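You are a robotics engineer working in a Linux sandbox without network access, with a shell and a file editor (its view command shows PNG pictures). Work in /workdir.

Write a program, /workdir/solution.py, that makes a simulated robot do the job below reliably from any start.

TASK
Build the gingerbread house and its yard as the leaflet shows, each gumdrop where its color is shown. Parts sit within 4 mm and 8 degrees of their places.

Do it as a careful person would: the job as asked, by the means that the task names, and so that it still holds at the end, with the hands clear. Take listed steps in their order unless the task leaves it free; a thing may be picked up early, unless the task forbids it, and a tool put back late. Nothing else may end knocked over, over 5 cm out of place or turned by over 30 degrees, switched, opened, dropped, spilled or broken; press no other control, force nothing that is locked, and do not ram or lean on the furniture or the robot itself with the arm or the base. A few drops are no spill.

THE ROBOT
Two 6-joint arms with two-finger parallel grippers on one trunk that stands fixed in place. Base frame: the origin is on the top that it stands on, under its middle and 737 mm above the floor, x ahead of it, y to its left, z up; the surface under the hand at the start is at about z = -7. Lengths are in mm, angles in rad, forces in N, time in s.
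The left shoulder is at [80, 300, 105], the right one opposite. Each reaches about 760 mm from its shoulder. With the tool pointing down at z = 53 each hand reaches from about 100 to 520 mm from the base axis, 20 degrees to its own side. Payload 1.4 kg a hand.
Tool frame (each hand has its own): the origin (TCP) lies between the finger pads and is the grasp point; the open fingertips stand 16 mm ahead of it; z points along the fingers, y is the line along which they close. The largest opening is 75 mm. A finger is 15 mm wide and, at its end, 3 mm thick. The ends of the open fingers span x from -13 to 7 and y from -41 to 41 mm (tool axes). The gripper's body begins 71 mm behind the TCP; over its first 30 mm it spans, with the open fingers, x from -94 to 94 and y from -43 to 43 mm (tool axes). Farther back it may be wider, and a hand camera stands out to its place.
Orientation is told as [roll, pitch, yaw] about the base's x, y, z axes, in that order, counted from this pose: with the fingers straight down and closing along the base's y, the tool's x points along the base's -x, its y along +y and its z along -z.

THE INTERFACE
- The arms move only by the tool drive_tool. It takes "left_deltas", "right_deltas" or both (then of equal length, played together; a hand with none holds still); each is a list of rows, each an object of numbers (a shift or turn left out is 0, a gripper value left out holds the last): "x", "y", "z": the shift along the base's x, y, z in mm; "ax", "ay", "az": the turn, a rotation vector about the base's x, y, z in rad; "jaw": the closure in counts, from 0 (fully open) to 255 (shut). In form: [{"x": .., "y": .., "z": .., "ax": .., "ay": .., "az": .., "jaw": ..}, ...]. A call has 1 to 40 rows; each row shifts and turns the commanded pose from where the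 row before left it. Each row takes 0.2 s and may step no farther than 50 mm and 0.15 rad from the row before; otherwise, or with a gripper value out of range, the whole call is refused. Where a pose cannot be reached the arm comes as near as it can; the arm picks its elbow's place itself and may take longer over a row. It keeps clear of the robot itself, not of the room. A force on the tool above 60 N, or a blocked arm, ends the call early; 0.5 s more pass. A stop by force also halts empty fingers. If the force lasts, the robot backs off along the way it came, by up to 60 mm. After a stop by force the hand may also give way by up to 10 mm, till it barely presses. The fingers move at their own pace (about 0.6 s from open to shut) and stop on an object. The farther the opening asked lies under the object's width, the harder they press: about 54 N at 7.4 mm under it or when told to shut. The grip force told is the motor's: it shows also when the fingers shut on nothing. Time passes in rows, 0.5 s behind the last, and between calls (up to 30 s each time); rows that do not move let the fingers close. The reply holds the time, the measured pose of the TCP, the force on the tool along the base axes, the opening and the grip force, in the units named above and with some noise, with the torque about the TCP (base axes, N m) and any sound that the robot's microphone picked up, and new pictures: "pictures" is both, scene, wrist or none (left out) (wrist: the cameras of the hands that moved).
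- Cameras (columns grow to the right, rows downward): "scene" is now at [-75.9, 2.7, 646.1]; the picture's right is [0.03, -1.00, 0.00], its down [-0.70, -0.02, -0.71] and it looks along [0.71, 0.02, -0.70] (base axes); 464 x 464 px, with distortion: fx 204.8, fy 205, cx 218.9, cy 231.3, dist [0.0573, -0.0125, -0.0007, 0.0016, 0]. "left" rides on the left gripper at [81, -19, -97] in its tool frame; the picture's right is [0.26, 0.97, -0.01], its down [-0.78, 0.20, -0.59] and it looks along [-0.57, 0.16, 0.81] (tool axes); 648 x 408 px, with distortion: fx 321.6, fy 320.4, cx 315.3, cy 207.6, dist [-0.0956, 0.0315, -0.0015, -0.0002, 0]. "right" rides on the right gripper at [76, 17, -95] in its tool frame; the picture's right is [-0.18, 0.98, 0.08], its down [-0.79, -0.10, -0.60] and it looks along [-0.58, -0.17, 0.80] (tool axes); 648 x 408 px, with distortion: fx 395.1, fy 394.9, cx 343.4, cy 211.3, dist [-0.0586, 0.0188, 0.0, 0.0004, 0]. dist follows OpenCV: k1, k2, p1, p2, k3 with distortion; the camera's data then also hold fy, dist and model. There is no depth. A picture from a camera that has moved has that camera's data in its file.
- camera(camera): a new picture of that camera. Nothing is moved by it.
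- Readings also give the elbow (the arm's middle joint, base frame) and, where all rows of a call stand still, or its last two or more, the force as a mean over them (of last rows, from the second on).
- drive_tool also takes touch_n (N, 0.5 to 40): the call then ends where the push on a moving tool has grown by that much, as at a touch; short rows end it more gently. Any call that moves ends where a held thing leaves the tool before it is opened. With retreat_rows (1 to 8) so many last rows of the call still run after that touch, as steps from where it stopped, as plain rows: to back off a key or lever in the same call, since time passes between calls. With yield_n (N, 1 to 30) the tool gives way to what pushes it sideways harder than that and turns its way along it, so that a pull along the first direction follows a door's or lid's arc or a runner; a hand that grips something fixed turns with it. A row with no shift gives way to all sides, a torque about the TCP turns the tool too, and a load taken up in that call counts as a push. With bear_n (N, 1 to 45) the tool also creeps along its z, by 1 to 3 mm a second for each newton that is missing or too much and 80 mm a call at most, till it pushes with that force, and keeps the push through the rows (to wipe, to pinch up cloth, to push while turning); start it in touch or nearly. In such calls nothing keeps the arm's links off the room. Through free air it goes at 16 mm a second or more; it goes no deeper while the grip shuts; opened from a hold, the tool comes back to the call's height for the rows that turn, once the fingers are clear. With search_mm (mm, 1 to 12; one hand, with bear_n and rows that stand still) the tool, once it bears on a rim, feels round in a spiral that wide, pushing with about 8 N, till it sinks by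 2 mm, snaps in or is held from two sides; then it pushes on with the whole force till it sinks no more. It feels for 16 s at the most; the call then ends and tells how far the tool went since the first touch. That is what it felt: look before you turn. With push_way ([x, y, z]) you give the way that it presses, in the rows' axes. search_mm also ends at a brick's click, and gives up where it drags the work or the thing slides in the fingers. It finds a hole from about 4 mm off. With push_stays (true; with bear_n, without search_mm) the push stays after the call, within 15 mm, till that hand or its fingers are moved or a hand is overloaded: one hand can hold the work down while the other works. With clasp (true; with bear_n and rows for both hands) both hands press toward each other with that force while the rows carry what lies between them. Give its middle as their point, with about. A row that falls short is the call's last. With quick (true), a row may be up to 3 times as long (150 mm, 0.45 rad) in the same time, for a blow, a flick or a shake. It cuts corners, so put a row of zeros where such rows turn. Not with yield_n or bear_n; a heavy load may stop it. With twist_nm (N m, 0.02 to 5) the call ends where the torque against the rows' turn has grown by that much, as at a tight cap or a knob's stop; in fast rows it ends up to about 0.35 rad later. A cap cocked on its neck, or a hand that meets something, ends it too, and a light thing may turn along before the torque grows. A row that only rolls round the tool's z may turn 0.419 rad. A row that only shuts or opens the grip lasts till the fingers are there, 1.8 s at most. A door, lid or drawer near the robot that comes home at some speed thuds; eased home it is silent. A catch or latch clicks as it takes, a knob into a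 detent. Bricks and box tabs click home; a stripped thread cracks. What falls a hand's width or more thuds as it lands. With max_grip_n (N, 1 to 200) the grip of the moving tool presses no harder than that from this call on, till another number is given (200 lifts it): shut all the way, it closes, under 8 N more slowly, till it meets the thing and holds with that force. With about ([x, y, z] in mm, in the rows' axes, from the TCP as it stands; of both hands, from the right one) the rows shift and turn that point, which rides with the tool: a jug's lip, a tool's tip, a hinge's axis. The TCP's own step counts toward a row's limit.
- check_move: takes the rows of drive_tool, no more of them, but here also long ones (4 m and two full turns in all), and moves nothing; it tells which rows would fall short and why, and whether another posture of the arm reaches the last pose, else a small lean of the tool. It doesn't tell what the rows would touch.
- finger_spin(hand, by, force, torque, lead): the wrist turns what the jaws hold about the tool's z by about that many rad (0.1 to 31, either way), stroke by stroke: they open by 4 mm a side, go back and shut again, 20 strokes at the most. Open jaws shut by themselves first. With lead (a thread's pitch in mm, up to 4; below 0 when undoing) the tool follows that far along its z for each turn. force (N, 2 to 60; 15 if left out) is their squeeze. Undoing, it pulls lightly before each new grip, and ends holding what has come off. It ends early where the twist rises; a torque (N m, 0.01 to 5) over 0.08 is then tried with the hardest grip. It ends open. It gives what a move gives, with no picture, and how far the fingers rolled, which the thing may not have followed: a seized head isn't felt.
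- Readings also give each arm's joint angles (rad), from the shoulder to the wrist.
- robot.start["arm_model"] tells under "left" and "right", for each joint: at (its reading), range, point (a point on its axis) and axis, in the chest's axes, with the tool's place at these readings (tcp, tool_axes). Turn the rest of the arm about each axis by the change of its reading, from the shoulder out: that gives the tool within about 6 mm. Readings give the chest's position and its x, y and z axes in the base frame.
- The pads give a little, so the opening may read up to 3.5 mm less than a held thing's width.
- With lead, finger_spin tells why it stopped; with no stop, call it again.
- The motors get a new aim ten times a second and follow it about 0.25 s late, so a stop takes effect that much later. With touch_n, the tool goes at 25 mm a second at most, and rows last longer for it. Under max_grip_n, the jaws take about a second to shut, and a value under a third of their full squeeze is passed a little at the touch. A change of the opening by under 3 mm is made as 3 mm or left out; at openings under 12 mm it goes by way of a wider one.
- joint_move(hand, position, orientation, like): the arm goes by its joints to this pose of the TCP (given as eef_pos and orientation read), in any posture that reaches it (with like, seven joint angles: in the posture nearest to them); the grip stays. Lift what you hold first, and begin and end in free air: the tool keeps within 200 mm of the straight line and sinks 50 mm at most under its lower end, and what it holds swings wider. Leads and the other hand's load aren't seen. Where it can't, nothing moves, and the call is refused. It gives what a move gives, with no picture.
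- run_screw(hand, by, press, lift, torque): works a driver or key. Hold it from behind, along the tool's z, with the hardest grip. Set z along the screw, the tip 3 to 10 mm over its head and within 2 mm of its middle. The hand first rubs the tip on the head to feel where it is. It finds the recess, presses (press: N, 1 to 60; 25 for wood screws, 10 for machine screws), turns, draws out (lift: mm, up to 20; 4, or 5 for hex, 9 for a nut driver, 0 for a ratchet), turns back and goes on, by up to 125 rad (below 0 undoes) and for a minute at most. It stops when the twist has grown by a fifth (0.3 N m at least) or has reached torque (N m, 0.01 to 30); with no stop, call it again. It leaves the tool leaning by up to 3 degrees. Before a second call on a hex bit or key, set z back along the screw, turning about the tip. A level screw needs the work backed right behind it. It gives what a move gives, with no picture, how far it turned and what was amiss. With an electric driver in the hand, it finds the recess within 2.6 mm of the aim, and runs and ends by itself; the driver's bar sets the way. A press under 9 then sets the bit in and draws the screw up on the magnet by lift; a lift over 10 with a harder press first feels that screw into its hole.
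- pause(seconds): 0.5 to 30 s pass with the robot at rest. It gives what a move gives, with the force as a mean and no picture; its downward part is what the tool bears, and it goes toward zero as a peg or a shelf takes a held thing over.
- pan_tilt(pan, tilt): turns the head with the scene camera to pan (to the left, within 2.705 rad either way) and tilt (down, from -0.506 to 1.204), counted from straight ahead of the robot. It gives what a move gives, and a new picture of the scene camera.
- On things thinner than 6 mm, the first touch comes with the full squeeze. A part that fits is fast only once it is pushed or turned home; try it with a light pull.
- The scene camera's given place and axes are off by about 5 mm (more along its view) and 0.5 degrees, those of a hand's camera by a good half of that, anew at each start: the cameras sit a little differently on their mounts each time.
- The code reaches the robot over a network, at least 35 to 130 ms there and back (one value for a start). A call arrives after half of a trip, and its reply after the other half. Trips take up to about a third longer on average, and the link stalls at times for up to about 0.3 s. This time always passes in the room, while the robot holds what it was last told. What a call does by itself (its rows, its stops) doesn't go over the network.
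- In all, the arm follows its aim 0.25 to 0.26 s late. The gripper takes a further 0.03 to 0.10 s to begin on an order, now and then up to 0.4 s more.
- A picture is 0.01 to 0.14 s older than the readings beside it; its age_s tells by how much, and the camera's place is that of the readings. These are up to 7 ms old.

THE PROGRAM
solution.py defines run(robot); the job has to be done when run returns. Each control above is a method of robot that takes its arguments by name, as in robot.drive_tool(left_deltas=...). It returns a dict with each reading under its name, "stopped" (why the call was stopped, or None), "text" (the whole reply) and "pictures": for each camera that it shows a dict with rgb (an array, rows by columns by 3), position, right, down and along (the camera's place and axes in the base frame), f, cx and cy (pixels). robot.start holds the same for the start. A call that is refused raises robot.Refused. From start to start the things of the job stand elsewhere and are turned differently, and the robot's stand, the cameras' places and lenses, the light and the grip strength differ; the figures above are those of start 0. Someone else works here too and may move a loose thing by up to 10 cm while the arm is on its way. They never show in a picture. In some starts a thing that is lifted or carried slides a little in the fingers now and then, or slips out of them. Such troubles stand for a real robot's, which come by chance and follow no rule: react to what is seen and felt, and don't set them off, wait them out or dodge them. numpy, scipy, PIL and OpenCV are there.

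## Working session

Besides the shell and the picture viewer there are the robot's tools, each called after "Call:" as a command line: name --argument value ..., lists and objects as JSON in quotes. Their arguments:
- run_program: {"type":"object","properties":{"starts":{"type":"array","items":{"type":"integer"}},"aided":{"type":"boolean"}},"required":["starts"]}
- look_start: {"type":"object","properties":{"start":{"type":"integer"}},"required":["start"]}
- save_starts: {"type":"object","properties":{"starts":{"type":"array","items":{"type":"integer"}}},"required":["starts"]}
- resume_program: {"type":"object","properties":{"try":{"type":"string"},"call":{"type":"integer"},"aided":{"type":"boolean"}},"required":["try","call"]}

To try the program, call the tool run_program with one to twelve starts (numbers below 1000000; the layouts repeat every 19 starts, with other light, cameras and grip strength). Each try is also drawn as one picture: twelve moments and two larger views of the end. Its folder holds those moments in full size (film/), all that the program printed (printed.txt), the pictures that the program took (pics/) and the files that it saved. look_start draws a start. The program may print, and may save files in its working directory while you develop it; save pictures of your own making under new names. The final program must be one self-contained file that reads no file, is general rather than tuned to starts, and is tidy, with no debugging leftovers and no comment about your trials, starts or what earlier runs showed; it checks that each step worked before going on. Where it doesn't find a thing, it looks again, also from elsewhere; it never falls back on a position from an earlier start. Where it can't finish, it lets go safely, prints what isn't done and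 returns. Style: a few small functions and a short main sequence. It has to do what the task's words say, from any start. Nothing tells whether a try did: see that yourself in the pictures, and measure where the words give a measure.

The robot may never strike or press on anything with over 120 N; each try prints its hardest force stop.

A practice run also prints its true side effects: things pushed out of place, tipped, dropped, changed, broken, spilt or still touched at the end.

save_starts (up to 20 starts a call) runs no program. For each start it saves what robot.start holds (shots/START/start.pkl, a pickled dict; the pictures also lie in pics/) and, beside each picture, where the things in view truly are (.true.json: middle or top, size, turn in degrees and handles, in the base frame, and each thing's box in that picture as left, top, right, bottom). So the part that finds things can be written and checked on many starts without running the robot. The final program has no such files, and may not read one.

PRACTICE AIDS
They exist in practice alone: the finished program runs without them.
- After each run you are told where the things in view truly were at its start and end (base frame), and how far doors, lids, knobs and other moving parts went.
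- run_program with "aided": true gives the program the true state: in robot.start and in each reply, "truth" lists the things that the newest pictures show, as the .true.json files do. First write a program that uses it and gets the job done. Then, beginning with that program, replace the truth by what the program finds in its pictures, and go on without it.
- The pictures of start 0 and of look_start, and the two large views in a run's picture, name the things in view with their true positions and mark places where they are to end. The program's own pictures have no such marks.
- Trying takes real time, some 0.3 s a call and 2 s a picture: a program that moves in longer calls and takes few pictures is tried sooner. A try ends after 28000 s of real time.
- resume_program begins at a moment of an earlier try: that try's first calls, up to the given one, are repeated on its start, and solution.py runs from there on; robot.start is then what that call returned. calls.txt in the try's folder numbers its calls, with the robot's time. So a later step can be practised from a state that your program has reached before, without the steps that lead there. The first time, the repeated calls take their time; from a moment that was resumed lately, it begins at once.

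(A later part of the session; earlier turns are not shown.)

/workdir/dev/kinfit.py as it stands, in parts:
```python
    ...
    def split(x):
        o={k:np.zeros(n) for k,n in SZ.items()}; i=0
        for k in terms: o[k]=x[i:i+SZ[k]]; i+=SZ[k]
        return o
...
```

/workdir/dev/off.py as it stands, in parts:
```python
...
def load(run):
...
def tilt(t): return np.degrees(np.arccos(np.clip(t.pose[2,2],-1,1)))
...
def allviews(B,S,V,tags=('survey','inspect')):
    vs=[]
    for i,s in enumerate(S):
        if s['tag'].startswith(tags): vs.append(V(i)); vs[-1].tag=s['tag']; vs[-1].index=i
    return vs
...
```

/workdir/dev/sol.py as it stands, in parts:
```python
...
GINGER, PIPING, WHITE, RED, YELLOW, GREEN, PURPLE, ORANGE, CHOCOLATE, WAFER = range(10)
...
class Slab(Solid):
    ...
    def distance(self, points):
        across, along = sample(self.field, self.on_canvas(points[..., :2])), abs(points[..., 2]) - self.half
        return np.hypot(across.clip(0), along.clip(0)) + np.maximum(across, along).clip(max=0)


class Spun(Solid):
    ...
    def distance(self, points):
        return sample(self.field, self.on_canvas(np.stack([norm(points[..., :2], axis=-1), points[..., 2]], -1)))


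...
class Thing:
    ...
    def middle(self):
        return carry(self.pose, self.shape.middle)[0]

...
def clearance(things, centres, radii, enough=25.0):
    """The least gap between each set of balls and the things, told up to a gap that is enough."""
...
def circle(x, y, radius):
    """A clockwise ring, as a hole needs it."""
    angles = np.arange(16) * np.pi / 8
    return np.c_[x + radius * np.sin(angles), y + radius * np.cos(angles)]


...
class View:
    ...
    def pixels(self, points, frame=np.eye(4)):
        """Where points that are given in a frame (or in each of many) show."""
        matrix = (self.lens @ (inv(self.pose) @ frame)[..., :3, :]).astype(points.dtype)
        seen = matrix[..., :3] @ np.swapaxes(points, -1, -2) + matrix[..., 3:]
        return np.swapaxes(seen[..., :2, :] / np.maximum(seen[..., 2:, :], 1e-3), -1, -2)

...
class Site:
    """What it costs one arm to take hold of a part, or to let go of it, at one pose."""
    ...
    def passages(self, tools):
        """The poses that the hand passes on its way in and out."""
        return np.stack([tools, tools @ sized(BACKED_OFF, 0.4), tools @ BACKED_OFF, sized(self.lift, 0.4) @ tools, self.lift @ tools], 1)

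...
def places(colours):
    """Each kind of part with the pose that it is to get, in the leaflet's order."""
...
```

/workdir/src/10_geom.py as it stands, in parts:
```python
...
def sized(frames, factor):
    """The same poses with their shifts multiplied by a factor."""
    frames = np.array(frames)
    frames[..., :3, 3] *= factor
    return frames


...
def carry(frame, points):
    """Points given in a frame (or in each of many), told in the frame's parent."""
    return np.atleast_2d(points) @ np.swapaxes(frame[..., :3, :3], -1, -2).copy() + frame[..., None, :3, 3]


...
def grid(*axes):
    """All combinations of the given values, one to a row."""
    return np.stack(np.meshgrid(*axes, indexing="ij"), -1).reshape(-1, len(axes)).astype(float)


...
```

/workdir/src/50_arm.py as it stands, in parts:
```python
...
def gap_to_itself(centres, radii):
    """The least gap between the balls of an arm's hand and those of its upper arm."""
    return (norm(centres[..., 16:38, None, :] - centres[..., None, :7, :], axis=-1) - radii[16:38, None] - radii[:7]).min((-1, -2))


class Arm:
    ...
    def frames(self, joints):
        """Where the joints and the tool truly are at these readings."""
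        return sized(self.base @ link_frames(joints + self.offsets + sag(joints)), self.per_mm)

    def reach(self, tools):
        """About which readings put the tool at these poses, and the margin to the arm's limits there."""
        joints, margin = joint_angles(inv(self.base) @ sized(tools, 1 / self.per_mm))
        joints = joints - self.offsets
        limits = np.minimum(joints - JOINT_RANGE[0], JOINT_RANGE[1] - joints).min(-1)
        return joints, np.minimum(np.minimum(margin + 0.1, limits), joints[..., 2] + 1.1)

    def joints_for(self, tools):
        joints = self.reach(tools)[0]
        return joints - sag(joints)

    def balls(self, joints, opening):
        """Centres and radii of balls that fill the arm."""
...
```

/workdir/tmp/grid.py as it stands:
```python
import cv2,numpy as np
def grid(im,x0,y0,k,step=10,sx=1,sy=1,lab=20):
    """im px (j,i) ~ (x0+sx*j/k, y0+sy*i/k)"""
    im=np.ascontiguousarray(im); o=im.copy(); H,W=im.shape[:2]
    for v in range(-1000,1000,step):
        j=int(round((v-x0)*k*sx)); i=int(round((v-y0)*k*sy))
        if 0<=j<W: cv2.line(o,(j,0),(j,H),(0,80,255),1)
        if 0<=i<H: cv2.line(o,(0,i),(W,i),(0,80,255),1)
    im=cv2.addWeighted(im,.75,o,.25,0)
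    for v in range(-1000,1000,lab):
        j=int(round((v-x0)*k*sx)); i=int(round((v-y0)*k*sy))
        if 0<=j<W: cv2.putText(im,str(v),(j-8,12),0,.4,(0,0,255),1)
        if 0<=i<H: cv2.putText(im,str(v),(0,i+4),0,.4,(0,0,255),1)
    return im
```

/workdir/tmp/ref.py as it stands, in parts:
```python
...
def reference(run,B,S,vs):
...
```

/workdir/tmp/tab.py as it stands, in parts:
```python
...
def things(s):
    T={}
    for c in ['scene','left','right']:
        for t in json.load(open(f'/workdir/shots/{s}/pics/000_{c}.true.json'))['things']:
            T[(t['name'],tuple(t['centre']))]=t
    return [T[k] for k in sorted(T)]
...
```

```bash
cd /workdir && ls runs | tail -20; ls runs/018_start39 runs/018_start39/film; cat runs/018_start39/printed.txt | cut -c1-220 | head -90; cat dev/off.py dev/ed.py tmp/t12.py tmp/ref.py
```

```text
015_start40
015_start42
015_start43
016_start45
016_start48
016_start49
016_start50
016_start51
016_start52
016_start53
016_start54
016_start56
017_start56
018_start39
018_start56
018_start8
019_start39
019_start8
020_start39
021_start39
runs/018_start39:
calls.txt
film
film.png
pics
printed.txt
shots.pkl
solution.py

runs/018_start39/film:
00_0s.png
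01_34s.png
02_67s.png
03_122s.png
04_158s.png
05_223s.png
06_282s.png
07_353s.png
08_441s.png
09_611s.png
10_751s.png
11_896s.png
[90] gable True [ 72.   231.01  46.3 ] left cost 0.4 to [69.3  0.   0. ]
   [95] judge 1 (0.4 0.3 -0.1 | 0.0 0.0 -0.1) q0.76 m0.46
   [103] grip 5.1 21.6
   [108] judge 2 (0.5 0.2 -0.6 | 0.4 -1.0 -0.2) q0.60 m0.61
   [116] judge 2 (0.4 1.0 -0.0 | 0.3 0.2 0.3) q0.59 m0.63
   [128] lower -0.8,-1.0,10.7/-0 W-0.2,-1.3,9.5/-0 -0.4,-1.1,7.0/-1 -0.2,-1.3,6.4/1 W0.5,-0.6,5.1/-1 0.6,-0.3,5.1/1
   [132] judge 2 (-0.1 -0.1 -0.2 | 0.0 -0.0 -0.0) q0.58 m0.57
   [140] lower 1.4,-1.3,9.8/-0 W0.7,-0.3,7.6/-0 0.8,-0.3,5.1/0 0.5,-0.2,4.6/0 W0.5,0.1,4.1/-0 0.5,0.1,1.2/-1 0.5,0.1,-0.1/1
   [144] judge 2 (1.8 0.3 -1.1 | 0.3 -1.3 0.7) q0.57 m0.63
   END True (2.3 0.5 -1.1 | 0.3 -1.5 0.6)
[149] gable True [119.46 211.59  45.73] left cost 0.4 to [-11.65   0.     0.  ]
   [157] judge 1 (0.0 -0.7 0.1 | 0.0 -0.1 0.0) q0.69 m0.47
   [166] grip 5.1 22.2
   [171] judge 2 (0.4 1.7 1.0 | 0.5 -1.1 -0.0) q0.62 m0.57
   [179] judge 2 (-0.7 0.2 -0.2 | 0.1 0.5 0.3) q0.59 m0.63
   [188] lower -0.0,-0.8,8.2/-1 -0.4,-0.0,3.6/0 -0.0,0.1,0.5/2
   [192] judge 2 (2.2 0.3 -0.7 | 0.6 -1.6 0.9) q0.57 m0.62
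   END True (2.2 0.4 -0.3 | 0.7 -1.6 1.2)
[198] wall True [-81.67 230.55  25.25] left cost 0.5 to [ 28.83 -38.85   0.  ]
   [204] judge 1 (0.3 0.1 -0.1 | -0.0 -0.2 1.0) q0.46 m0.44
   [212] grip 5.1 21.3
   [218] judge 2 (0.5 -0.2 0.4 | 0.1 0.2 0.4) q0.55 m0.26
   [226] judge 2 (-0.0 0.2 0.4 | 0.7 -0.4 -0.4) q0.55 m0.21
   [248] lower 0.3,-0.2,43.4/1 W1.4,0.3,43.9/1 1.0,0.9,40.4/-0 0.8,1.2,36.4/-0 1.4,0.6,33.6/1 0.2,0.9,30.5/-1 -0.0,0.8,27.4/-0 0.6,-0.5,25.2/-0 W0.6,-0.3,23.1/-0 -0.4,-0.2,17.8/-0 0.2,-0.9,15.1/0 0.1,-0.4,11.7/0 0.1,-0.5
   [254] judge 2 (-0.5 -0.5 -0.1 | -0.0 -0.0 0.0) q0.55 m0.21
   [270] lower -0.0,0.5,40.8/0 0.5,0.0,36.7/-0 0.2,0.2,32.7/-0 0.4,0.4,28.0/-1 0.7,0.6,24.9/0 1.0,0.8,21.6/1 1.1,0.7,16.9/0 0.3,0.7,13.5/-0 -0.6,0.3,9.7/-0 -0.2,-0.4,7.4/0 W-0.0,-0.6,6.5/0 -0.4,-0.3,2.9/-1 0.7,-0.6,0.9/1
   [278] judge 2 (0.1 0.3 -0.1 | -0.3 0.0 0.5) q0.55 m0.20
   [286] judge 2 (0.2 -0.2 0.0 | 0.1 0.0 -0.2) q0.55 m0.23
   [306] lower 0.9,-0.1,44.2/0 W1.0,1.3,40.9/0 1.7,1.0,38.0/-0 1.8,0.9,35.3/-0 1.5,0.5,32.6/1 0.1,0.0,29.8/-1 0.1,0.9,23.1/-0 0.0,0.4,18.7/-0 -0.2,0.6,14.2/0 0.0,0.2,11.1/-0 0.3,-0.4,7.6/-0 0.0,-0.4,5.0/0 0.5,-0.7,1.0/-1
   [310] judge 2 (0.3 1.7 -0.5 | 0.7 -0.0 -0.4) q0.57 m0.29
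   END True (0.3 0.8 0.0 | 0.7 -0.1 -0.5)
[315] wall True [  4.59 231.64  24.87] left cost 0.3 to [28.83 38.85  0.  ]
   [320] judge 1 (0.9 -0.2 -0.1 | 0.0 -0.2 -0.1) q0.56 m0.45
   [328] grip 5.1 21.3
   [333] judge 2 (0.2 0.2 0.9 | 0.9 0.3 0.3) q0.59 m0.33
   [341] judge 2 (0.4 -0.2 -5.5 | -0.5 -1.0 0.3) q0.49 m0.42
   [349] judge 2 (-0.3 0.4 -1.0 | 1.3 0.8 -1.1) q0.52 m0.47
   [370] lower -0.9,0.6,40.0/-2 -0.2,-0.1,38.0/1 W-1.0,1.0,36.3/-0 0.1,-0.1,34.1/1 W0.9,-0.0,32.8/-0 0.7,0.8,29.2/-0 0.8,0.2,24.9/-0 -0.3,-0.0,21.6/-0 -0.5,-0.3,19.1/-0 -0.1,-0.2,15.7/-1 0.0,-0.3,12.4/-1 0.2,-0.5,8.4/0 0
   [374] judge 2 (0.5 0.1 -0.1 | -0.6 0.2 0.4) q0.61 m0.37
   END True (0.9 -0.5 0.5 | -0.8 -0.0 0.3)
[379] roof True [ -55.52 -213.03    9.52] left cost 1.0 to [28.83 32.6  76.  ]
   [389] judge 1 (0.9 0.6 -0.8 | 0.2 -0.0 0.2) q0.71 m0.71
   [398] grip 17.7 19.4
   [404] judge 2 (0.7 -0.3 -1.9 | -1.3 0.3 0.7) q0.56 m0.68
   [412] judge 2 (-0.1 0.0 -0.2 | 0.1 -0.1 0.0) q0.63 m0.64
   [422] lower 0.9,-0.1,9.2/-1 W0.1,0.2,6.6/-1 1.4,-0.0,6.4/0 W0.8,-0.0,2.7/-1 1.1,-0.4,0.4/-0
   [426] judge 2 (-0.1 1.5 -0.6 | -0.7 0.1 0.3) q0.69 m0.66
   END True (0.9 1.1 -0.2 | -0.8 -0.0 0.3)
[431] roof True [  21.61 -239.07    9.64] right cost 0.7 to [ 28.83 -32.6   76.  ]
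   [439] judge 1 (0.5 0.5 0.2 | 0.0 -0.0 0.2) q0.63 m0.72
   [452] grip 18.0 17.7
   [457] judge 2 (-0.5 1.6 -1.6 | 2.4 -0.1 -0.4) q0.62 m0.71
   [461] judge 2 (0.2 -0.5 1.1 | 0.6 -0.3 -0.0) q0.56 m0.71
   [473] lower 0.3,1.1,8.1/-1 W-0.0,-0.1,6.6/0 0.4,0.2,5.5/0 W1.1,-0.5,3.8/-0 0.3,-1.0,1.3/-1 1.2,-0.5,0.5/-1
   [477] judge 2 (0.5 1.5 -2.2 | 0.2 0.2 0.2) q0.60 m0.58
   END True (1.7 1.0 -1.7 | 0.6 -0.3 0.3)
[482] ridge True [ 121.37 -212.89    5.33] right cost 2.1 to [28.83  0.   96.1 ]
   [487] judge 1 (-0.7 1.1 -0.1 | -0.0 0.0 0.1) q0.43 m0.30
   [492] grip 21.0 12.9
  STOP 495 left None ['left hand out of reach, approached as far as the arm can: row 20 (row 20: the arm would meet the other arm; short by 13.0 mm and 0.087 rad)']
  STOP 496 left None ['left hand out of reach, approached as far as the arm can: row 2 (row 2: the arm would meet the other arm; short by 9.0 mm and 0.07 rad)']
   [497] judge 1 (1.0 -0.5 -1.1 | 0.8 0.8 -0.1) q0.51 m0.00
calls 498 pictures 102 cpu 36
Traceback (most recent call last):
  File "solution.py", line 1587, in run
    try: main(robot)
         ~~~~^^^^^^^
  File "solution.py", line 1629, in main
    take(B,p,leg); ok=put(B,leg.arm,leg.end,leg.lifts[1],leg.opening)
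                      ~~~^^^^^^^^^^^^^^^^^^^^^^^^^^^^^^^^^^^^^^^^^^^^
  File "solution.py", line 1569, in g
    try: return f(*a,**k)
                ~^^^^^^^^
  File "solution.py", line 1535, in put
    measure_grip(bench, arm, watchers)
    ~~~~~~~~~~~~^^^^^^^^^^^^^^^^^^^^^^
  File "solution.py", line 1487, in measure_grip
    raise Trouble(f"can't see how the {part.shape.name} sits in the fingers")
<run_path>.Trouble: can't see how the ridge sits in the fingers
import sys,pickle,time
sys.path[:0]=['/workdir/dev','/workdir/tmp']
import sol
from sol import *
from mont import mont
np.set_printoptions(precision=2,suppress=True,linewidth=200)
def offarms(start):
    st=pickle.load(open(f'/workdir/shots/{start}/start.pkl','rb')) if isinstance(start,int) else start
    r=SimpleNamespace(start=st); cp=find_cake(View(st['pictures']['scene']))
    return [Arm(r,s,cp) for s in ('left','right')]
def load(run):
    D=pickle.load(open(f'/workdir/runs/{run}/shots.pkl','rb')); S,st,cal=D[:3]
    B=Bench(SimpleNamespace(start=st))
    for a,(sh,own,sg) in zip(B.arms,cal):
        a.adopt(sh,own); a.sightings=sg; a.reply=dict(a.reply)
    if len(D)>3:
        B.parts=parts_of(D[4])
    B.D=D
    def V(i):
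        s=S[i]; a=B.arms[s['side']=='right']; o=B.other(a)
        a.robot.camera=lambda camera:{'pictures':{camera:s['picture']}}
        a.reply[a.side+'_opening']=s['opening']; o.reply[o.side+'_opening']=s['oopen']; o.joints=s['ojoints']; o.play=a.play=0
        a.note=lambda r:None; a.joints=s['joints']
        return B.picture(a)
    for a in B.arms: learn_colours(a,[V(i) for i in tagged(S,'cake',a.side)])
    return B,S,V
def tagged(S,tag,side=None): return [i for i,s in enumerate(S) if s['tag']==tag and side in (None,s['side'])]
from grid import grid as G
def rect(v,F,x0,x1,y0,y1,k,z=0,step=5,lab=10,gam=.7):
    """plane x-y of frame F, y up"""
    xs=np.arange(x0,x1,1/k); ys=np.arange(y1,y0,-1/k)
    P=np.stack(np.broadcast_arrays(xs[None,:],ys[:,None],float(z)),-1)
    px=v.pixels(P.reshape(-1,3),F).reshape(P.shape[:2]+(2,))
    im=cv2.remap(v.rgb,np.float32(px),None,cv2.INTER_CUBIC)
    im=np.uint8(255*(im/255)**gam)
    return G(im,x0,y1,k,step,1,-1,lab) if step else im
UP=np.eye(4)[:,[1,2,0,3]]
NAMES={'gable':GABLE,'wall':WALL,'fence':FENCE,'tree':TREE,'roof':ROOF,'ridge':RIDGE,'chimney':CHIMNEY,'pumpkin':PUMPKIN,'red':GUMDROPS[RED],'yellow':GUMDROPS[YELLOW],'green':GUMDROPS[GREEN],'purple':GUMDROPS[PURPLE]}
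def nameof(t): return next(k for k,v in NAMES.items() if v is t.shape)
def truths(S):
    T={}
    for s in S:
        for t in s['truth'] or []: T[(t['name'],tuple(t['centre']))]=t
    return list(T.values())
def draw(v,things,k=1,occl=True,col=(0,255,255)):
    im=cv2.resize(np.uint8(255*(v.rgb/255)**.7),None,fx=k,fy=k,interpolation=cv2.INTER_CUBIC)
    for t in things:
        p=carry(t.pose,t.shape.contour(carry(inv(t.pose),v.eye)[0])[0])
        p=p[v.shows(p,things if occl else [t])]
        px=np.int32((v.pixels(p)+.5)*k); im[px[:,1],px[:,0]]=col
    return im
def base2world(B):
    a=B.arms[0]; C=inv(pose(a.shared[:3],a.shared[3:6])@a.given_base)
    bs=[inv(x.base@inv(x.shoulder)) for x in B.arms]
    return pose(np.mean([b[:3,3] for b in bs],0),Z*np.mean([np.arctan2(b[1,0],b[0,0]) for b in bs]))
def truething(t,B,dz=0):
    C=base2world(B); k=B.arms[0].per_mm
    name=next(n for n in NAMES if n in t['name'].split()); sh=NAMES[name]
    c=carry(inv(C),[t['centre']])[0]*k+dz*Z; yaw=np.radians(t['yaw'])-twist(C)[5]-(np.pi/2 if name in('gable','wall','fence','tree') else 0)
    return Thing(sh,pose(c,yaw*Z)@turned(X,np.radians(t['tilt']))@pose(-sh.middle))
def truethings(B,S):
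    T=[t for t in truths(S) if any(n in t['name'].split() for n in NAMES)]
    dz=WOOD_Z-np.median([truething(t,B).pose[2,3] for t in T if t['size'][1]<7])
    return [truething(t,B,dz) for t in T]
PAL={GINGER:(150,80,20),WHITE:(255,255,255),RED:(255,0,0),YELLOW:(255,255,0),GREEN:(0,255,0),PURPLE:(200,0,255),ORANGE:(255,140,0),CHOCOLATE:(0,80,255),WAFER:(255,150,200)}
def classes(v):
    ks=[RED,GREEN,PURPLE,YELLOW,ORANGE,WAFER,WHITE,CHOCOLATE,GINGER]; M=np.stack([v.colours[k] for k in ks]); 
    return np.uint8(np.array([PAL[k] for k in ks])[M.argmax(0)]*(M.max(0)*v.free)[...,None])

def tilt(t): return np.degrees(np.arccos(np.clip(t.pose[2,2],-1,1)))
def report(found,T):
    near=lambda t:min([x for x in T if x.shape is t.shape],key=lambda x:norm(x.middle-t.middle),default=t)
    A=np.array([t.middle for t in found]); D=np.array([near(t).middle-t.middle for t in found]); k=norm(D,axis=1)<25
    M=np.c_[np.ones(len(A)),A[:,1]]; D=D-M@np.linalg.lstsq(M[k],D[k],rcond=None)[0]; out=[]
    for t,d in zip(found,norm(D,axis=1)):
        tt=near(t); bad=d>4.5 or abs(tilt(t)-tilt(tt))>10
        out.append(f"{'**' if bad else ''}{nameof(t)} d{d:.0f} q{t.fit.quality:.2f} m{t.match:.2f}"+(f" t{tilt(t):.0f}/{tilt(tt):.0f}" if tilt(t)>3 or tilt(tt)>3 else ''))
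    return out
def crops(vs,p,n=4,r=45,k=2,things=()):
    out=[]
    for v in sorted([v for v in vs if v.shows(np.array([p],float))[0]],key=lambda v:norm(v.eye-p))[:n]:
        c=v.pixels(np.array([p],float))[0]
        out+=[cv2.getRectSubPix(draw(v,things,k),(2*r*k,2*r*k),tuple(map(float,c*k))),cv2.resize(cv2.getRectSubPix(classes(v),(2*r,2*r),tuple(map(float,c))),None,fx=k,fy=k)]
    return out+[np.zeros((2*r*k,2*r*k,3),np.uint8)]*(2*n-len(out))

def parts_of(L): return [Thing(next(k for k in KIT if k.name==n),p) for n,p in L]
def allviews(B,S,V,tags=('survey','inspect')):
    vs=[]
    for i,s in enumerate(S):
        if s['tag'].startswith(tags): vs.append(V(i)); vs[-1].tag=s['tag']; vs[-1].index=i
    return vs
RUNS=[f'015_start{i}' for i in (39,40,42,43)]+[f'016_start{i}' for i in (45,48,49,50,51,52,53,54,56)]
OLD=[f'013_start{i}' for i in (0,22,6,9,36,8)]
def show(run,calls,k=1,r=110,cols=4,name='tmp/a.png'):
    B,S,V=load(run); out=[]
    for i,s in enumerate(S):
        if s['call'] in calls:
            v=V(i); v.pose=s['pose']; T=parts_of([s['found']] if 'found' in s else s['parts'])
            if r and 'found' in s:
                c=v.pixels(T[0].middle[None])[0]; out.append(cv2.getRectSubPix(draw(v,T,k),(3*r*k,2*r*k),tuple(map(float,c*k))))
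            else: out.append(cv2.resize(draw(v,T,1),(3*r*k,2*r*k),interpolation=cv2.INTER_AREA) if r else draw(v,T,k))
            cv2.putText(out[-1],str(s['call']),(2,12),0,.45,(255,0,0))
    out+=[out[0]*0]*(-len(out)%min(cols,len(out)))
    cv2.imwrite(name,np.vstack([np.hstack(out[i:i+cols]) for i in range(0,len(out),cols)])[...,::-1])
import glob
def _f(n): return n if '/' in n else glob.glob(f'/workdir/src/{n}*')[0]
def sub(n,a,b):
    f=_f(n); s=open(f).read(); assert a in s,(f,a); open(f,'w').write(s.replace(a,b))
def between(n,a,b,new):
    f=_f(n); s=open(f).read(); i=s.index(a); j=s.index(b,i+1) if b else len(s); open(f,'w').write(s[:i]+new+s[j:])
import sys; sys.path[:0]=['dev','tmp']
from ref import *
for run in sys.argv[1:] or RUNS+OLD:
    B,S,V=load(run); B.parts=reference(run,B,S,None); B.avoided=[]; left=list(B.parts); out=[]; t0=time.time()
    for kind,goal in places((RED,GREEN,YELLOW,PURPLE)):
        p=min((x for x in left if x.shape is kind),key=lambda x:x.middle[0]); left.remove(p)
        sites=[(Site(B,a,p,p.pose),Site(B,a,p,goal)) for a in B.arms]
        L=[l for l in (plan_leg(*s) for s in sites) if l]
        if L:
            l=min(L,key=lambda l:l.cost); ang=lambda f:np.degrees(np.arccos(-f[2,2]))
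            out.append(f"{kind.name[:3]}{l.arm.side[0].upper()}{l.cost:.1f}")
        else: out.append(f"**{kind.name}{'(lying)'*int(tilt(p)>60)}"+''.join('+-'[int(np.isinf(x.full_costs(np.arange(len(x.costs))).min()))] for s in sites for x in s))
        p.pose=goal
    print(run[4:],f'{time.time()-t0:.0f}s',*out,flush=True)
# reference poses for a run, seeded by truth
import sys,time,os; sys.path.insert(0,'dev')
from off import *
def reference(run,B,S,vs):
    f=f'/workdir/runs/{run}/ref.pkl'
    if not os.path.exists(f):
        T=truethings(B,S); A=[];D=[]
        for t in T:
            if t.shape in (WALL,GABLE,*GUMDROPS.values()):
                x=Search(t.shape,vs,[]).within(t.middle-30,t.middle+30)
                if x.sure and norm(x.middle-t.middle)<20: A.append(t.middle); D.append(x.middle-t.middle)
        A=np.array(A);D=np.array(D); M=np.c_[np.ones(len(A)),A[:,1]]; w=np.ones(len(A))
        for _ in range(8):
            c=np.linalg.lstsq(M*w[:,None],D*w[:,None],rcond=None)[0]; w=1/(1+norm(M@c-D,axis=1))
        for t in T: t.pose=pose((c[0]+c[1]*t.middle[1])*(1,1,0))@t.pose
        for t in T:
            o=[x for x in T if x is not t]; s=Search(t.shape,vs,o); t.pose=s.judge(s.judge(t.pose,RESTING).pose,RESTING).pose
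        pickle.dump([(nameof(t),t.pose) for t in T],open(f,'wb'))
    return [Thing(NAMES[n],p) for n,p in pickle.load(open(f,'rb'))]
def off(a,b):
    return abs(b.shape.distance(carry(inv(b.pose)@a.pose,a.shape.skin[:200,:3]))).max()
if __name__=='__main__':
  N=int(sys.argv[1])
  for run in sys.argv[2:]:
    B,S,V=load(run); vs=allviews(B,S,V,'survey')[:int(os.environ.get('NV',99))]; T=reference(run,B,S,vs); t0=time.time(); bad=[]; n=0
    for rep in range(N):
        found=[]
        for sh in KIT:
            left=[x for x in T if x.shape is sh and x not in found]
            if not left: continue
            t=Search(sh,vs,found).within(*AREA); tt=min(left,key=lambda x:norm(x.middle-t.middle)); found.append(tt); n+=1
            e=max(off(t,tt)-2,norm(t.middle-tt.middle))
            if e>4 or not t.sure: bad.append(f"{'FALSE ' if t.sure else ''}{sh.name} e{e:.0f} q{t.fit.quality:.2f} m{t.match:.2f}")
    print(run,f'{(time.time()-t0)/n:.2f}s {len(bad)}/{n}','; '.join(sorted(bad)))
```

View /workdir/start0/pics/000_scene.png

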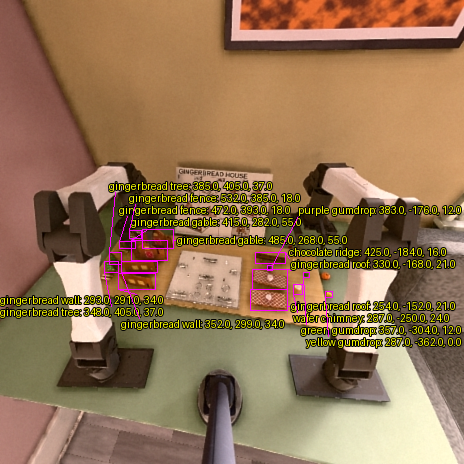

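```bash
cd /workdir && sed -i 's/for s in sites) if l\]/for s in sites) if np.isfinite(l.cost)]/' tmp/t12.py && export OMP_NUM_THREADS=1 && (python3 tmp/t12.py 015_start{39,40,42,43} 016_start{45,48,49,50,51} > tmp/o1 2>&1 & python3 tmp/t12.py 016_start{52,53,54,56} 013_start{0,22,6,9,36,8} > tmp/o2 2>&1; wait; cat tmp/o1 tmp/o2); cat runs/021_start39/printed.txt | tail -20 | cut -c1-200
```

```text
start39 7s gabL0.4 gabL0.4 walL0.5 walL0.3 rooL1.0 rooR0.7 ridR2.3 chiR0.3 fenL0.6 fenL0.6 treL0.2 treL3.4 pumR0.9 redR1.2 greR1.1 yelR1.0 purR1.0
start40 6s gabL0.5 gabL0.5 walR0.7 walL0.4 rooL1.4 rooR0.7 ridR2.3 chiR0.3 fenL0.6 fenL0.6 treL0.3 treL6.3 pumR0.6 redR1.9 greR1.1 yelR1.0 purR1.0
start42 7s gabL0.4 gabL0.5 walL0.4 walL0.3 rooL1.2 rooR0.8 **ridge-+++ chiR0.4 fenL0.7 fenL0.6 treL0.2 treL3.4 pumR1.3 redR1.8 greR1.2 yelR1.2 purR1.1
start43 8s gabL0.5 gabL0.5 walR0.7 walL0.4 rooR1.4 rooR0.8 **ridge-+++ chiR0.3 fenL0.7 fenL0.8 treL0.2 treL4.3 pumR0.6 redR2.2 **green gumdrop(lying)-+++ yelR1.4 purR1.2
start45 7s gabL0.5 gabL0.6 walR0.7 walL0.5 rooL1.4 rooR0.8 ridR2.5 chiR0.4 fenL0.5 fenL0.6 treL0.3 treL4.2 pumR0.6 redR1.2 **green gumdrop(lying)-+++ yelR1.1 purR1.0
start48 8s gabL0.5 gabL0.8 walL0.8 walL0.4 rooL1.2 rooR0.7 ridR2.2 chiR0.3 fenL0.7 fenL0.8 treL0.3 treL3.4 pumR0.8 redR1.5 greR1.1 **yellow gumdrop(lying)++++ purR1.0
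start49 8s gabL0.9 gabL1.6 walL0.5 walL0.4 rooL1.1 rooR0.8 ridR4.8 chiR0.4 fenL0.7 fenL0.7 treL0.3 treL3.4 pumR0.9 redL1.3 greR1.3 yelR1.2 purR1.1
start50 9s gabL0.4 gabL0.4 walL0.4 walL0.3 rooL1.2 rooR0.8 ridR3.7 chiR0.3 fenL0.5 fenL0.7 treL0.2 treL3.4 **pumpkin-+-+ redR1.8 **green gumdrop-+++ yelR1.1 purR1.1
start51 7s gabL0.4 gabL0.3 walL0.4 walL0.3 rooL1.2 rooR0.8 **ridge-+++ chiR0.3 fenL0.6 fenL0.6 treL0.2 treL3.4 pumR1.1 redR1.2 greR1.2 yelR1.1 purR1.2
start52 8s gabL0.4 gabL0.6 walL0.7 walL0.3 rooL1.4 rooR0.7 ridR2.7 chiR0.3 fenL0.5 fenL0.7 treL0.2 treL3.4 pumR0.9 redR1.1 greR1.1 yelR1.0 purR1.3
start53 9s gabL0.3 gabL0.3 walL0.5 walL0.3 rooL1.3 rooR0.8 ridR2.7 chiR0.3 fenL0.6 fenL0.7 treL0.2 treL3.4 pumR0.8 **red gumdrop(lying)-+++ greR1.2 **yellow gumdrop(lying)-+-+ purR1.1
start54 6s gabL0.4 gabL0.3 walL0.8 walL0.3 rooL1.3 rooR0.8 ridR2.8 chiR0.4 fenL0.5 fenL0.6 treL0.2 treL4.2 pumR3.1 redR3.5 greR1.1 yelR1.1 purR1.0
start56 7s gabL0.5 gabL0.5 walR0.7 walL0.5 rooR1.4 rooR0.8 ridR3.1 chiR0.3 fenL0.7 fenL0.8 treL0.3 treR3.2 pumR0.6 redR1.2 greR1.2 yelR1.0 purR1.0
start0 11s gabL0.4 gabL0.8 walL0.3 walL0.3 rooL1.1 rooR0.9 **ridge--+- chiR0.4 fenL0.6 fenL1.0 treL0.2 treL3.4 pumR1.0 **red gumdrop-+++ greR1.2 **yellow gumdrop(lying)-+++ purR1.1
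start22 7s gabR0.5 gabL0.8 walR0.3 walR0.4 rooR1.6 rooR0.7 ridR2.0 chiR0.3 fenL0.6 fenL1.0 treL0.4 treR0.9 pumR0.6 redR1.1 **green gumdrop(lying)-+-+ yelR1.0 purR1.0
start6 8s gabL0.4 gabL0.4 walR0.7 walL0.4 rooL1.4 rooR0.8 ridR2.9 chiR0.4 fenL0.8 fenL0.8 treL0.3 treL3.6 pumR0.7 **red gumdrop(lying)-+++ greR1.2 yelR1.1 purR1.1
start9 8s gabL1.1 **gable-+-+ walL0.5 walL0.4 rooL1.1 rooR0.8 ridR5.3 chiR0.5 fenL0.9 fenL1.4 treL0.3 treL3.4 pumR1.0 redR1.7 **green gumdrop(lying)++++ yelR1.2 purR1.2
start36 7s gabL0.4 gabL0.4 walR0.7 walL0.3 rooL1.4 rooR0.8 ridR4.8 chiR0.5 fenL0.8 fenL1.2 treL0.2 treL3.6 pumR0.9 redR1.7 greR1.2 yelR1.1 purR1.1
start8 6s gabL0.3 gabL0.3 walL0.5 walL0.3 rooL1.4 rooR0.7 ridR2.7 chiR0.3 fenL0.6 fenL0.7 treL0.2 treL7.0 pumR1.5 redR1.2 greR1.1 yelR1.1 purR1.0
z 4x3 yield dt 1.4 step [-0.2 -0.2 12.1] mean [395.1 262.7 136.4]
    5 4 5 0 -1 1 -1 -3 -2 -2 -1 -1
    0 0 0 -7 -1 1 5 3 -1 -2 -2 8
    4 6 0 -3 1 -2 -3 -2 1 1 0 1
z 4x3 yield2 dt 1.4 step [-0.3 -0.1 12.8] mean [395.  262.7 136.4]
    0 -1 4 7 0 0 2 -3 4 -9 -3 0
    0 -7 -2 1 -1 -1 2 0 1 -4 4 3
    -1 4 7 0 -2 -4 1 0 -5 1 -2 2
z 4x3 dt 1.4 step [-0.2  0.3 12.2] mean [395.  262.6 136.6]
    -1 3 2 -2 -4 2 5 0 -1 3 3 -9
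    3 -4 0 7 -3 -1 6 4 2 -1 -7 -7
    -2 3 -6 -17 -2 -1 3 -1 5 9 13 -7
xyz 6 dt 1.0 step [7.2 5.4 9.1] mean [395.5 263.5 135.3]
    -10 1 1 -8 5 -2 1 6 3 -2 0 4
    -4 8 -5 9 -2 -7 -3 -4 -1 10 0 1
    -7 -7 0 4 9 4 10 -2 -6 -3 -10 4
xyz 6 yield dt 1.0 step [7.6 5.4 9.3] mean [395.8 264.4 135.3]
    -3 2 -1 -3 -1 0 2 2 4 4 0 0
    -1 -3 0 -1 2 -1 -4 2 3 -5 0 4
    -2 1 -1 0 -2 8 -2 5 0 3 -7 -4
```

```bash
cd /workdir && cat > tmp/t20.py <<'EOF'
import sys; sys.path[:0]=['dev','tmp']
from ref import *
def why(B,a,p,frame,n=4):
    s=Site(B,a,p,frame); H=s.holds
    tools=(s.frames@H.tools[:,None]); idx=np.argwhere(tools[...,2,2]<-.25); T=tools[idx[:,0],idx[:,1]]
    P=s.passages(T); J,M=a.reach(P); ok=M[:,0]>-0.03
    if not ok.any(): print('   no reach',M[:,0].max()); return
    idx,T,P,J,M=idx[ok],T[ok],P[ok],J[ok],M[ok]
    c,r=a.balls(a.joints_for(P),H.openings[idx[:,0],None])
    g=clearance(s.things[:-1],c[...,3:,:],1.25*r[3:],8); g2=clearance(s.things[-1:],c[:,:3],r,8)*2; g3=gap_to_itself(c,r)-15
    sc=np.minimum(np.minimum(g.min(1),g2.min(1)),np.minimum(g3.min(1),(M.min(1)-.04)*50))
    for k in np.argsort(-sc)[:n]:
        j=g[k].argmin(); w=[clearance([t],c[k,j,3:],1.25*r[3:],8) for t in s.things[:-1]]; t=s.things[int(np.argmin(w))]
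        ball=(t.shape.distance(carry(inv(t.pose),c[k,j,3:]))-1.25*r[3:]).argmin()+3
        print('   ',a.side,'z',T[k,:3,2],'x',T[k,:3,0],'M',M[k],'g',g[k].round(1),'own %.1f self %.0f'%(g2[k].min(),g3[k].min()),getattr(t.shape,'name',t.middle),ball,'lift',s.lift[2,3])
if __name__=='__main__':
  for arg in sys.argv[1:]:
    run,k,side,end=arg.split(','); k=int(k)
    B,S,V=load(run); B.parts=reference(run,B,S,None); B.avoided=[]; left=list(B.parts)
    for i,(kind,goal) in enumerate(places((RED,GREEN,YELLOW,PURPLE))):
        p=min((x for x in left if x.shape is kind),key=lambda x:x.middle[0]); left.remove(p)
        if i==k:
            a=B.arms[side=='R']; print(arg,kind.name,p.middle,'tilt %.0f'%tilt(p),'base',a.base[:3,3]*a.per_mm); why(B,a,p,goal if end=='g' else p.pose,2); break
        p.pose=goal
EOF
OMP_NUM_THREADS=1 python3 tmp/t20.py 015_start42,6,R,s 015_start42,6,R,g 013_start0,6,R,s 013_start0,6,R,g 013_start0,6,L,g 015_start39,11,L,g 015_start39,11,R,g 016_start50,12,R,s 013_start9,1,L,s 016_start53,15,R,s 013_start22,14,R,s 013_start0,13,R,s  013_start0,13,R,g 016_start50,14,R,s 016_start50,14,R,g
```

```text
015_start42,6,R,s ridge [ 100.97 -210.26    4.32] tilt 0 base [-244.12 -347.79   97.28]
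    right z [ 0.02  0.17 -0.99] x [0.09 0.98 0.17] M [0.2  0.21 0.22 0.2  0.2 ] g [8. 8. 8. 8. 8.] own 10.7 self 193 [   0.    0. -110.] 116 lift 30.0
    right z [ 0.02  0.17 -0.99] x [-0.09 -0.98 -0.17] M [0.54 0.49 0.4  0.5  0.43] g [8. 8. 8. 8. 8.] own 10.7 self 184 [   0.    0. -110.] 38 lift 30.0
015_start42,6,R,g ridge [ 100.97 -210.26    4.32] tilt 0 base [-244.12 -347.79   97.28]
    right z [ 0.94 -0.   -0.34] x [-0.34  0.   -0.94] M [0.39 0.36 0.34 0.39 0.39] g [0.3 5.7 8.  8.  8. ] own 10.8 self 216 roof 38 lift 30.0
    right z [ 0.94 -0.   -0.34] x [-0.34  0.   -0.94] M [0.42 0.39 0.36 0.42 0.42] g [0.3 5.7 8.  8.  8. ] own 10.8 self 223 roof 38 lift 30.0
013_start0,6,R,s ridge [ 118.75 -238.26    6.23] tilt 1 base [-238.7  -401.53   96.55]
    right z [ 0.06  0.64 -0.77] x [-0.05 -0.77 -0.64] M [0.87 0.85 0.76 0.87 0.81] g [8. 8. 8. 8. 8.] own 11.3 self 215 [   0.    0. -110.] 38 lift 30.0
    right z [ 0.06  0.64 -0.77] x [-0.05 -0.77 -0.64] M [0.87 0.86 0.76 0.87 0.81] g [8. 8. 8. 8. 8.] own 11.3 self 214 [   0.    0. -110.] 38 lift 30.0
013_start0,6,R,g ridge [ 118.75 -238.26    6.23] tilt 1 base [-238.7  -401.53   96.55]
    right z [ 0.94  0.   -0.34] x [-0.34  0.   -0.94] M [0.46 0.44 0.41 0.46 0.46] g [0.3 5.5 8.  8.  8. ] own 11.3 self 238 roof 38 lift 30.0
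    right z [ 0.94 -0.   -0.34] x [-0.34  0.   -0.94] M [0.41 0.39 0.37 0.41 0.41] g [0.3 5.5 8.  8.  8. ] own 11.3 self 223 roof 38 lift 30.0
013_start0,6,L,g ridge [ 118.75 -238.26    6.23] tilt 1 base [-316.23  217.68   95.81]
    left z [ 0.17  0.   -0.98] x [-0.98  0.   -0.17] M [0.21 0.15 0.05 0.16 0.08] g [0.3 8.  8.  8.  8. ] own 11.3 self 113 roof 112 lift 30.0
    left z [ 0.17  0.   -0.98] x [-0.98  0.   -0.17] M [0.25 0.19 0.09 0.2  0.12] g [0.3 8.  8.  8.  8. ] own 11.3 self 123 roof 112 lift 30.0
015_start39,11,L,g tree [ -9.81 381.09  26.61] tilt 0 base [-218.56  265.5    90.05]
    left z [ 0.34 -0.   -0.94] x [-0.94  0.   -0.34] M [0.46 0.41 0.32 0.41 0.34] g [8. 8. 8. 8. 8.] own 8.7 self 182 [   0.    0. -110.] 112 lift 30.0
    left z [ 0.5  -0.   -0.87] x [-0.87  0.   -0.5 ] M [0.61 0.57 0.48 0.58 0.5 ] g [8. 8. 8. 8. 8.] own 8.9 self 195 [   0.    0. -110.] 112 lift 30.0
015_start39,11,R,g tree [ -9.81 381.09  26.61] tilt 0 base [-216.13 -317.26   92.08]
    right z [ 0.  0. -1.] x [-1.  0. -0.] M [0.38 0.31 0.22 0.33 0.26] g [8. 8. 8. 8. 8.] own 8.6 self 141 [   0.    0. -110.] 42 lift 30.0
    right z [ 0.17  0.   -0.98] x [-0.98  0.   -0.17] M [0.54 0.48 0.39 0.49 0.42] g [8. 8. 8. 8. 8.] own 8.6 self 155 [   0.    0. -110.] 38 lift 30.0
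016_start50,12,R,s pumpkin [-107.35 -345.25    5.37] tilt 0 base [-185.13 -333.1    86.37]
    right z [-0.22  0.6  -0.77] x [-0.26  0.72  0.64] M [0.33 0.26 0.16 0.27 0.19] g [-7.3 -1.9  4.7 -7.3 -7.3] own 10.2 self -5 [-179.97 -336.53   49.5 ] 171 lift 30.0
    right z [-0.22  0.6  -0.77] x [-0.26  0.72  0.64] M [0.31 0.25 0.15 0.26 0.18] g [-9.  -3.8  3.5 -9.  -9. ] own 10.1 self -5 [-179.97 -336.53   49.5 ] 171 lift 30.0
013_start9,1,L,s gable [139.76 231.69  44.55] tilt 2 base [-334.76  210.76   91.27]
    left z [ 0.02  0.17 -0.98] x [-0.02  0.98  0.17] M [ 0.17  0.11 -0.    0.12  0.04] g [7.2 7.  6.4 7.1 6.7] own 4.2 self 167 [-301.5   204.49   49.5 ] 3 lift 30.0
    left z [ 0.02  0.34 -0.94] x [-0.02  0.94  0.34] M [ 0.17  0.1  -0.01  0.12  0.04] g [6.  5.7 4.8 5.9 5.6] own 0.9 self 166 [-301.5   204.49   49.5 ] 3 lift 30.0
016_start53,15,R,s yellow gumdrop [-138.2  -357.3   -11.16] tilt 92 base [-231.71 -283.62   91.09]
    right z [ 0.18  0.48 -0.86] x [-0.98  0.16 -0.11] M [0.43 0.35 0.25 0.37 0.29] g [-1.1  8.   8.   5.1  8. ] own 9.8 self 13 [   0.    0. -110.] 112 lift 30.0
    right z [-0.17  0.51 -0.85] x [ 0.98  0.01 -0.19] M [0.04 0.05 0.05 0.04 0.04] g [-1.1  8.   8.   8.   8. ] own 9.2 self 9 [   0.    0. -110.] 38 lift 30.0
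013_start22,14,R,s green gumdrop [-138.03 -268.55  -11.8 ] tilt 92 base [-207.76 -206.69   89.21]
    right z [-0.2   0.47 -0.86] x [0.81 0.57 0.12] M [0.36 0.29 0.19 0.3  0.21] g [-2.3  0.9  8.  -1.8 -1.8] own 8.8 self 20 [   0.    0. -110.] 42 lift 30.0
    right z [-0.06  0.56 -0.82] x [0.84 0.48 0.26] M [0.3  0.29 0.2  0.3  0.22] g [-2.7  1.7  8.  -1.3 -1.3] own 8.7 self 19 [ 34.   0. -29.] 49 lift 30.0
013_start0,13,R,s red gumdrop [ 208.89 -328.63  -10.36] tilt 0 base [-238.7  -401.53   96.55]
    right z [ 0.17  0.03 -0.98] x [-0.97 -0.16 -0.17] M [0.59 0.54 0.47 0.55 0.48] g [7. 8. 8. 8. 8.] own 11.3 self 151 [   0.    0. -110.] 112 lift 30.0
    right z [ 0.17 -0.02 -0.98] x [-0.98  0.09 -0.17] M [0.58 0.54 0.46 0.54 0.48] g [7. 8. 8. 8. 8.] own 11.2 self 161 [   0.    0. -110.] 112 lift 30.0
013_start0,13,R,g red gumdrop [ 208.89 -328.63  -10.36] tilt 0 base [-238.7  -401.53   96.55]
    right z [ 0.74 -0.2  -0.64] x [-0.62  0.17 -0.77] M [0.34 0.27 0.15 0.3  0.24] g [2.2 7.7 8.  5.8 5.6] own 11.0 self 179 [-48.25  19.12   2.4 ] 38 lift 30.0
    right z [ 0.77 -0.   -0.64] x [-0.64  0.   -0.77] M [0.44 0.41 0.37 0.44 0.44] g [2.2 8.  8.  6.7 8. ] own 11.1 self 218 [-48.25  19.12   2.4 ] 112 lift 30.0
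016_start50,14,R,s green gumdrop [ 204.6  -319.14  -10.86] tilt 0 base [-185.13 -333.1    86.37]
    right z [ 0.17 -0.02 -0.98] x [-0.98  0.12 -0.18] M [0.67 0.62 0.54 0.63 0.57] g [5.9 8.  8.  8.  8. ] own 10.6 self 138 [ 34.   0. -29.] 117 lift 30.0
    right z [ 0.17  0.02 -0.98] x [-0.98 -0.13 -0.18] M [0.67 0.62 0.54 0.63 0.57] g [5.8 8.  8.  8.  8. ] own 10.6 self 130 [ 34.   0. -29.] 43 lift 30.0
016_start50,14,R,g green gumdrop [ 204.6  -319.14  -10.86] tilt 0 base [-185.13 -333.1    86.37]
    right z [ 0.17 -0.04 -0.98] x [ 0.95 -0.25  0.17] M [0.4  0.39 0.38 0.4  0.4 ] g [2.9 8.  8.  8.  8. ] own 10.5 self 188 [-48.25 -19.38   2.4 ] 116 lift 30.0
    right z [ 0.15 -0.09 -0.98] x [ 0.85 -0.49  0.17] M [0.41 0.4  0.32 0.41 0.36] g [2.9 6.2 8.  5.3 4.8] own 10.6 self 178 [-48.25 -19.38   2.4 ] 115 lift 30.0
```

```bash
cd /workdir && cat > tmp/t21.py <<'EOF'
import sys; sys.path[:0]=['dev','tmp']
from ref import *
out=[]
for run in ['016_start50','013_start22','016_start53','015_start42','016_start54','016_start48']:
    B,S,V=load(run); vs=allviews(B,S,V,('survey','inspect','cake'))
    for a in B.arms:
        F=sized(a.base@inv(a.shoulder),a.per_mm); sg=1 if a.side=='left' else -1
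        P=carry(F,grid((20,125),(245*sg,355*sg),(0,70,145))*a.per_mm)
        for v in vs:
            px=v.pixels(P); n=((px>0)&(px<(648,408))).all(1).sum()
            if n>=5:
                im=np.uint8(255*(v.rgb/255)**.55)
                for p in px.clip(-999,999): cv2.circle(im,tuple(map(int,p)),3,(0,255,255),-1)
                out.append((n/norm(v.eye-P.mean(0))**.7,run,v.index,im))
out.sort(key=lambda x:-x[0]); print([o[:3] for o in out[:8]])
ims=[o[3] for o in out[:4]]
cv2.imwrite('tmp/a.png',np.vstack([np.hstack(ims[:2]),np.hstack(ims[2:4])])[...,::-1])
EOF
OMP_NUM_THREADS=1 python3 tmp/t21.py
```

```text
[(np.float64(0.1677933500581713), '016_start53', 24), (np.float64(0.16251331016418105), '016_start53', 6), (np.float64(0.16144546745353605), '013_start22', 7), (np.float64(0.15983162300243323), '016_start53', 15), (np.float64(0.15695798239890021), '016_start50', 7), (np.float64(0.15484437274184623), '016_start48', 16), (np.float64(0.15288013881513493), '016_start50', 17), (np.float64(0.1439898803443584), '016_start54', 30)]
```

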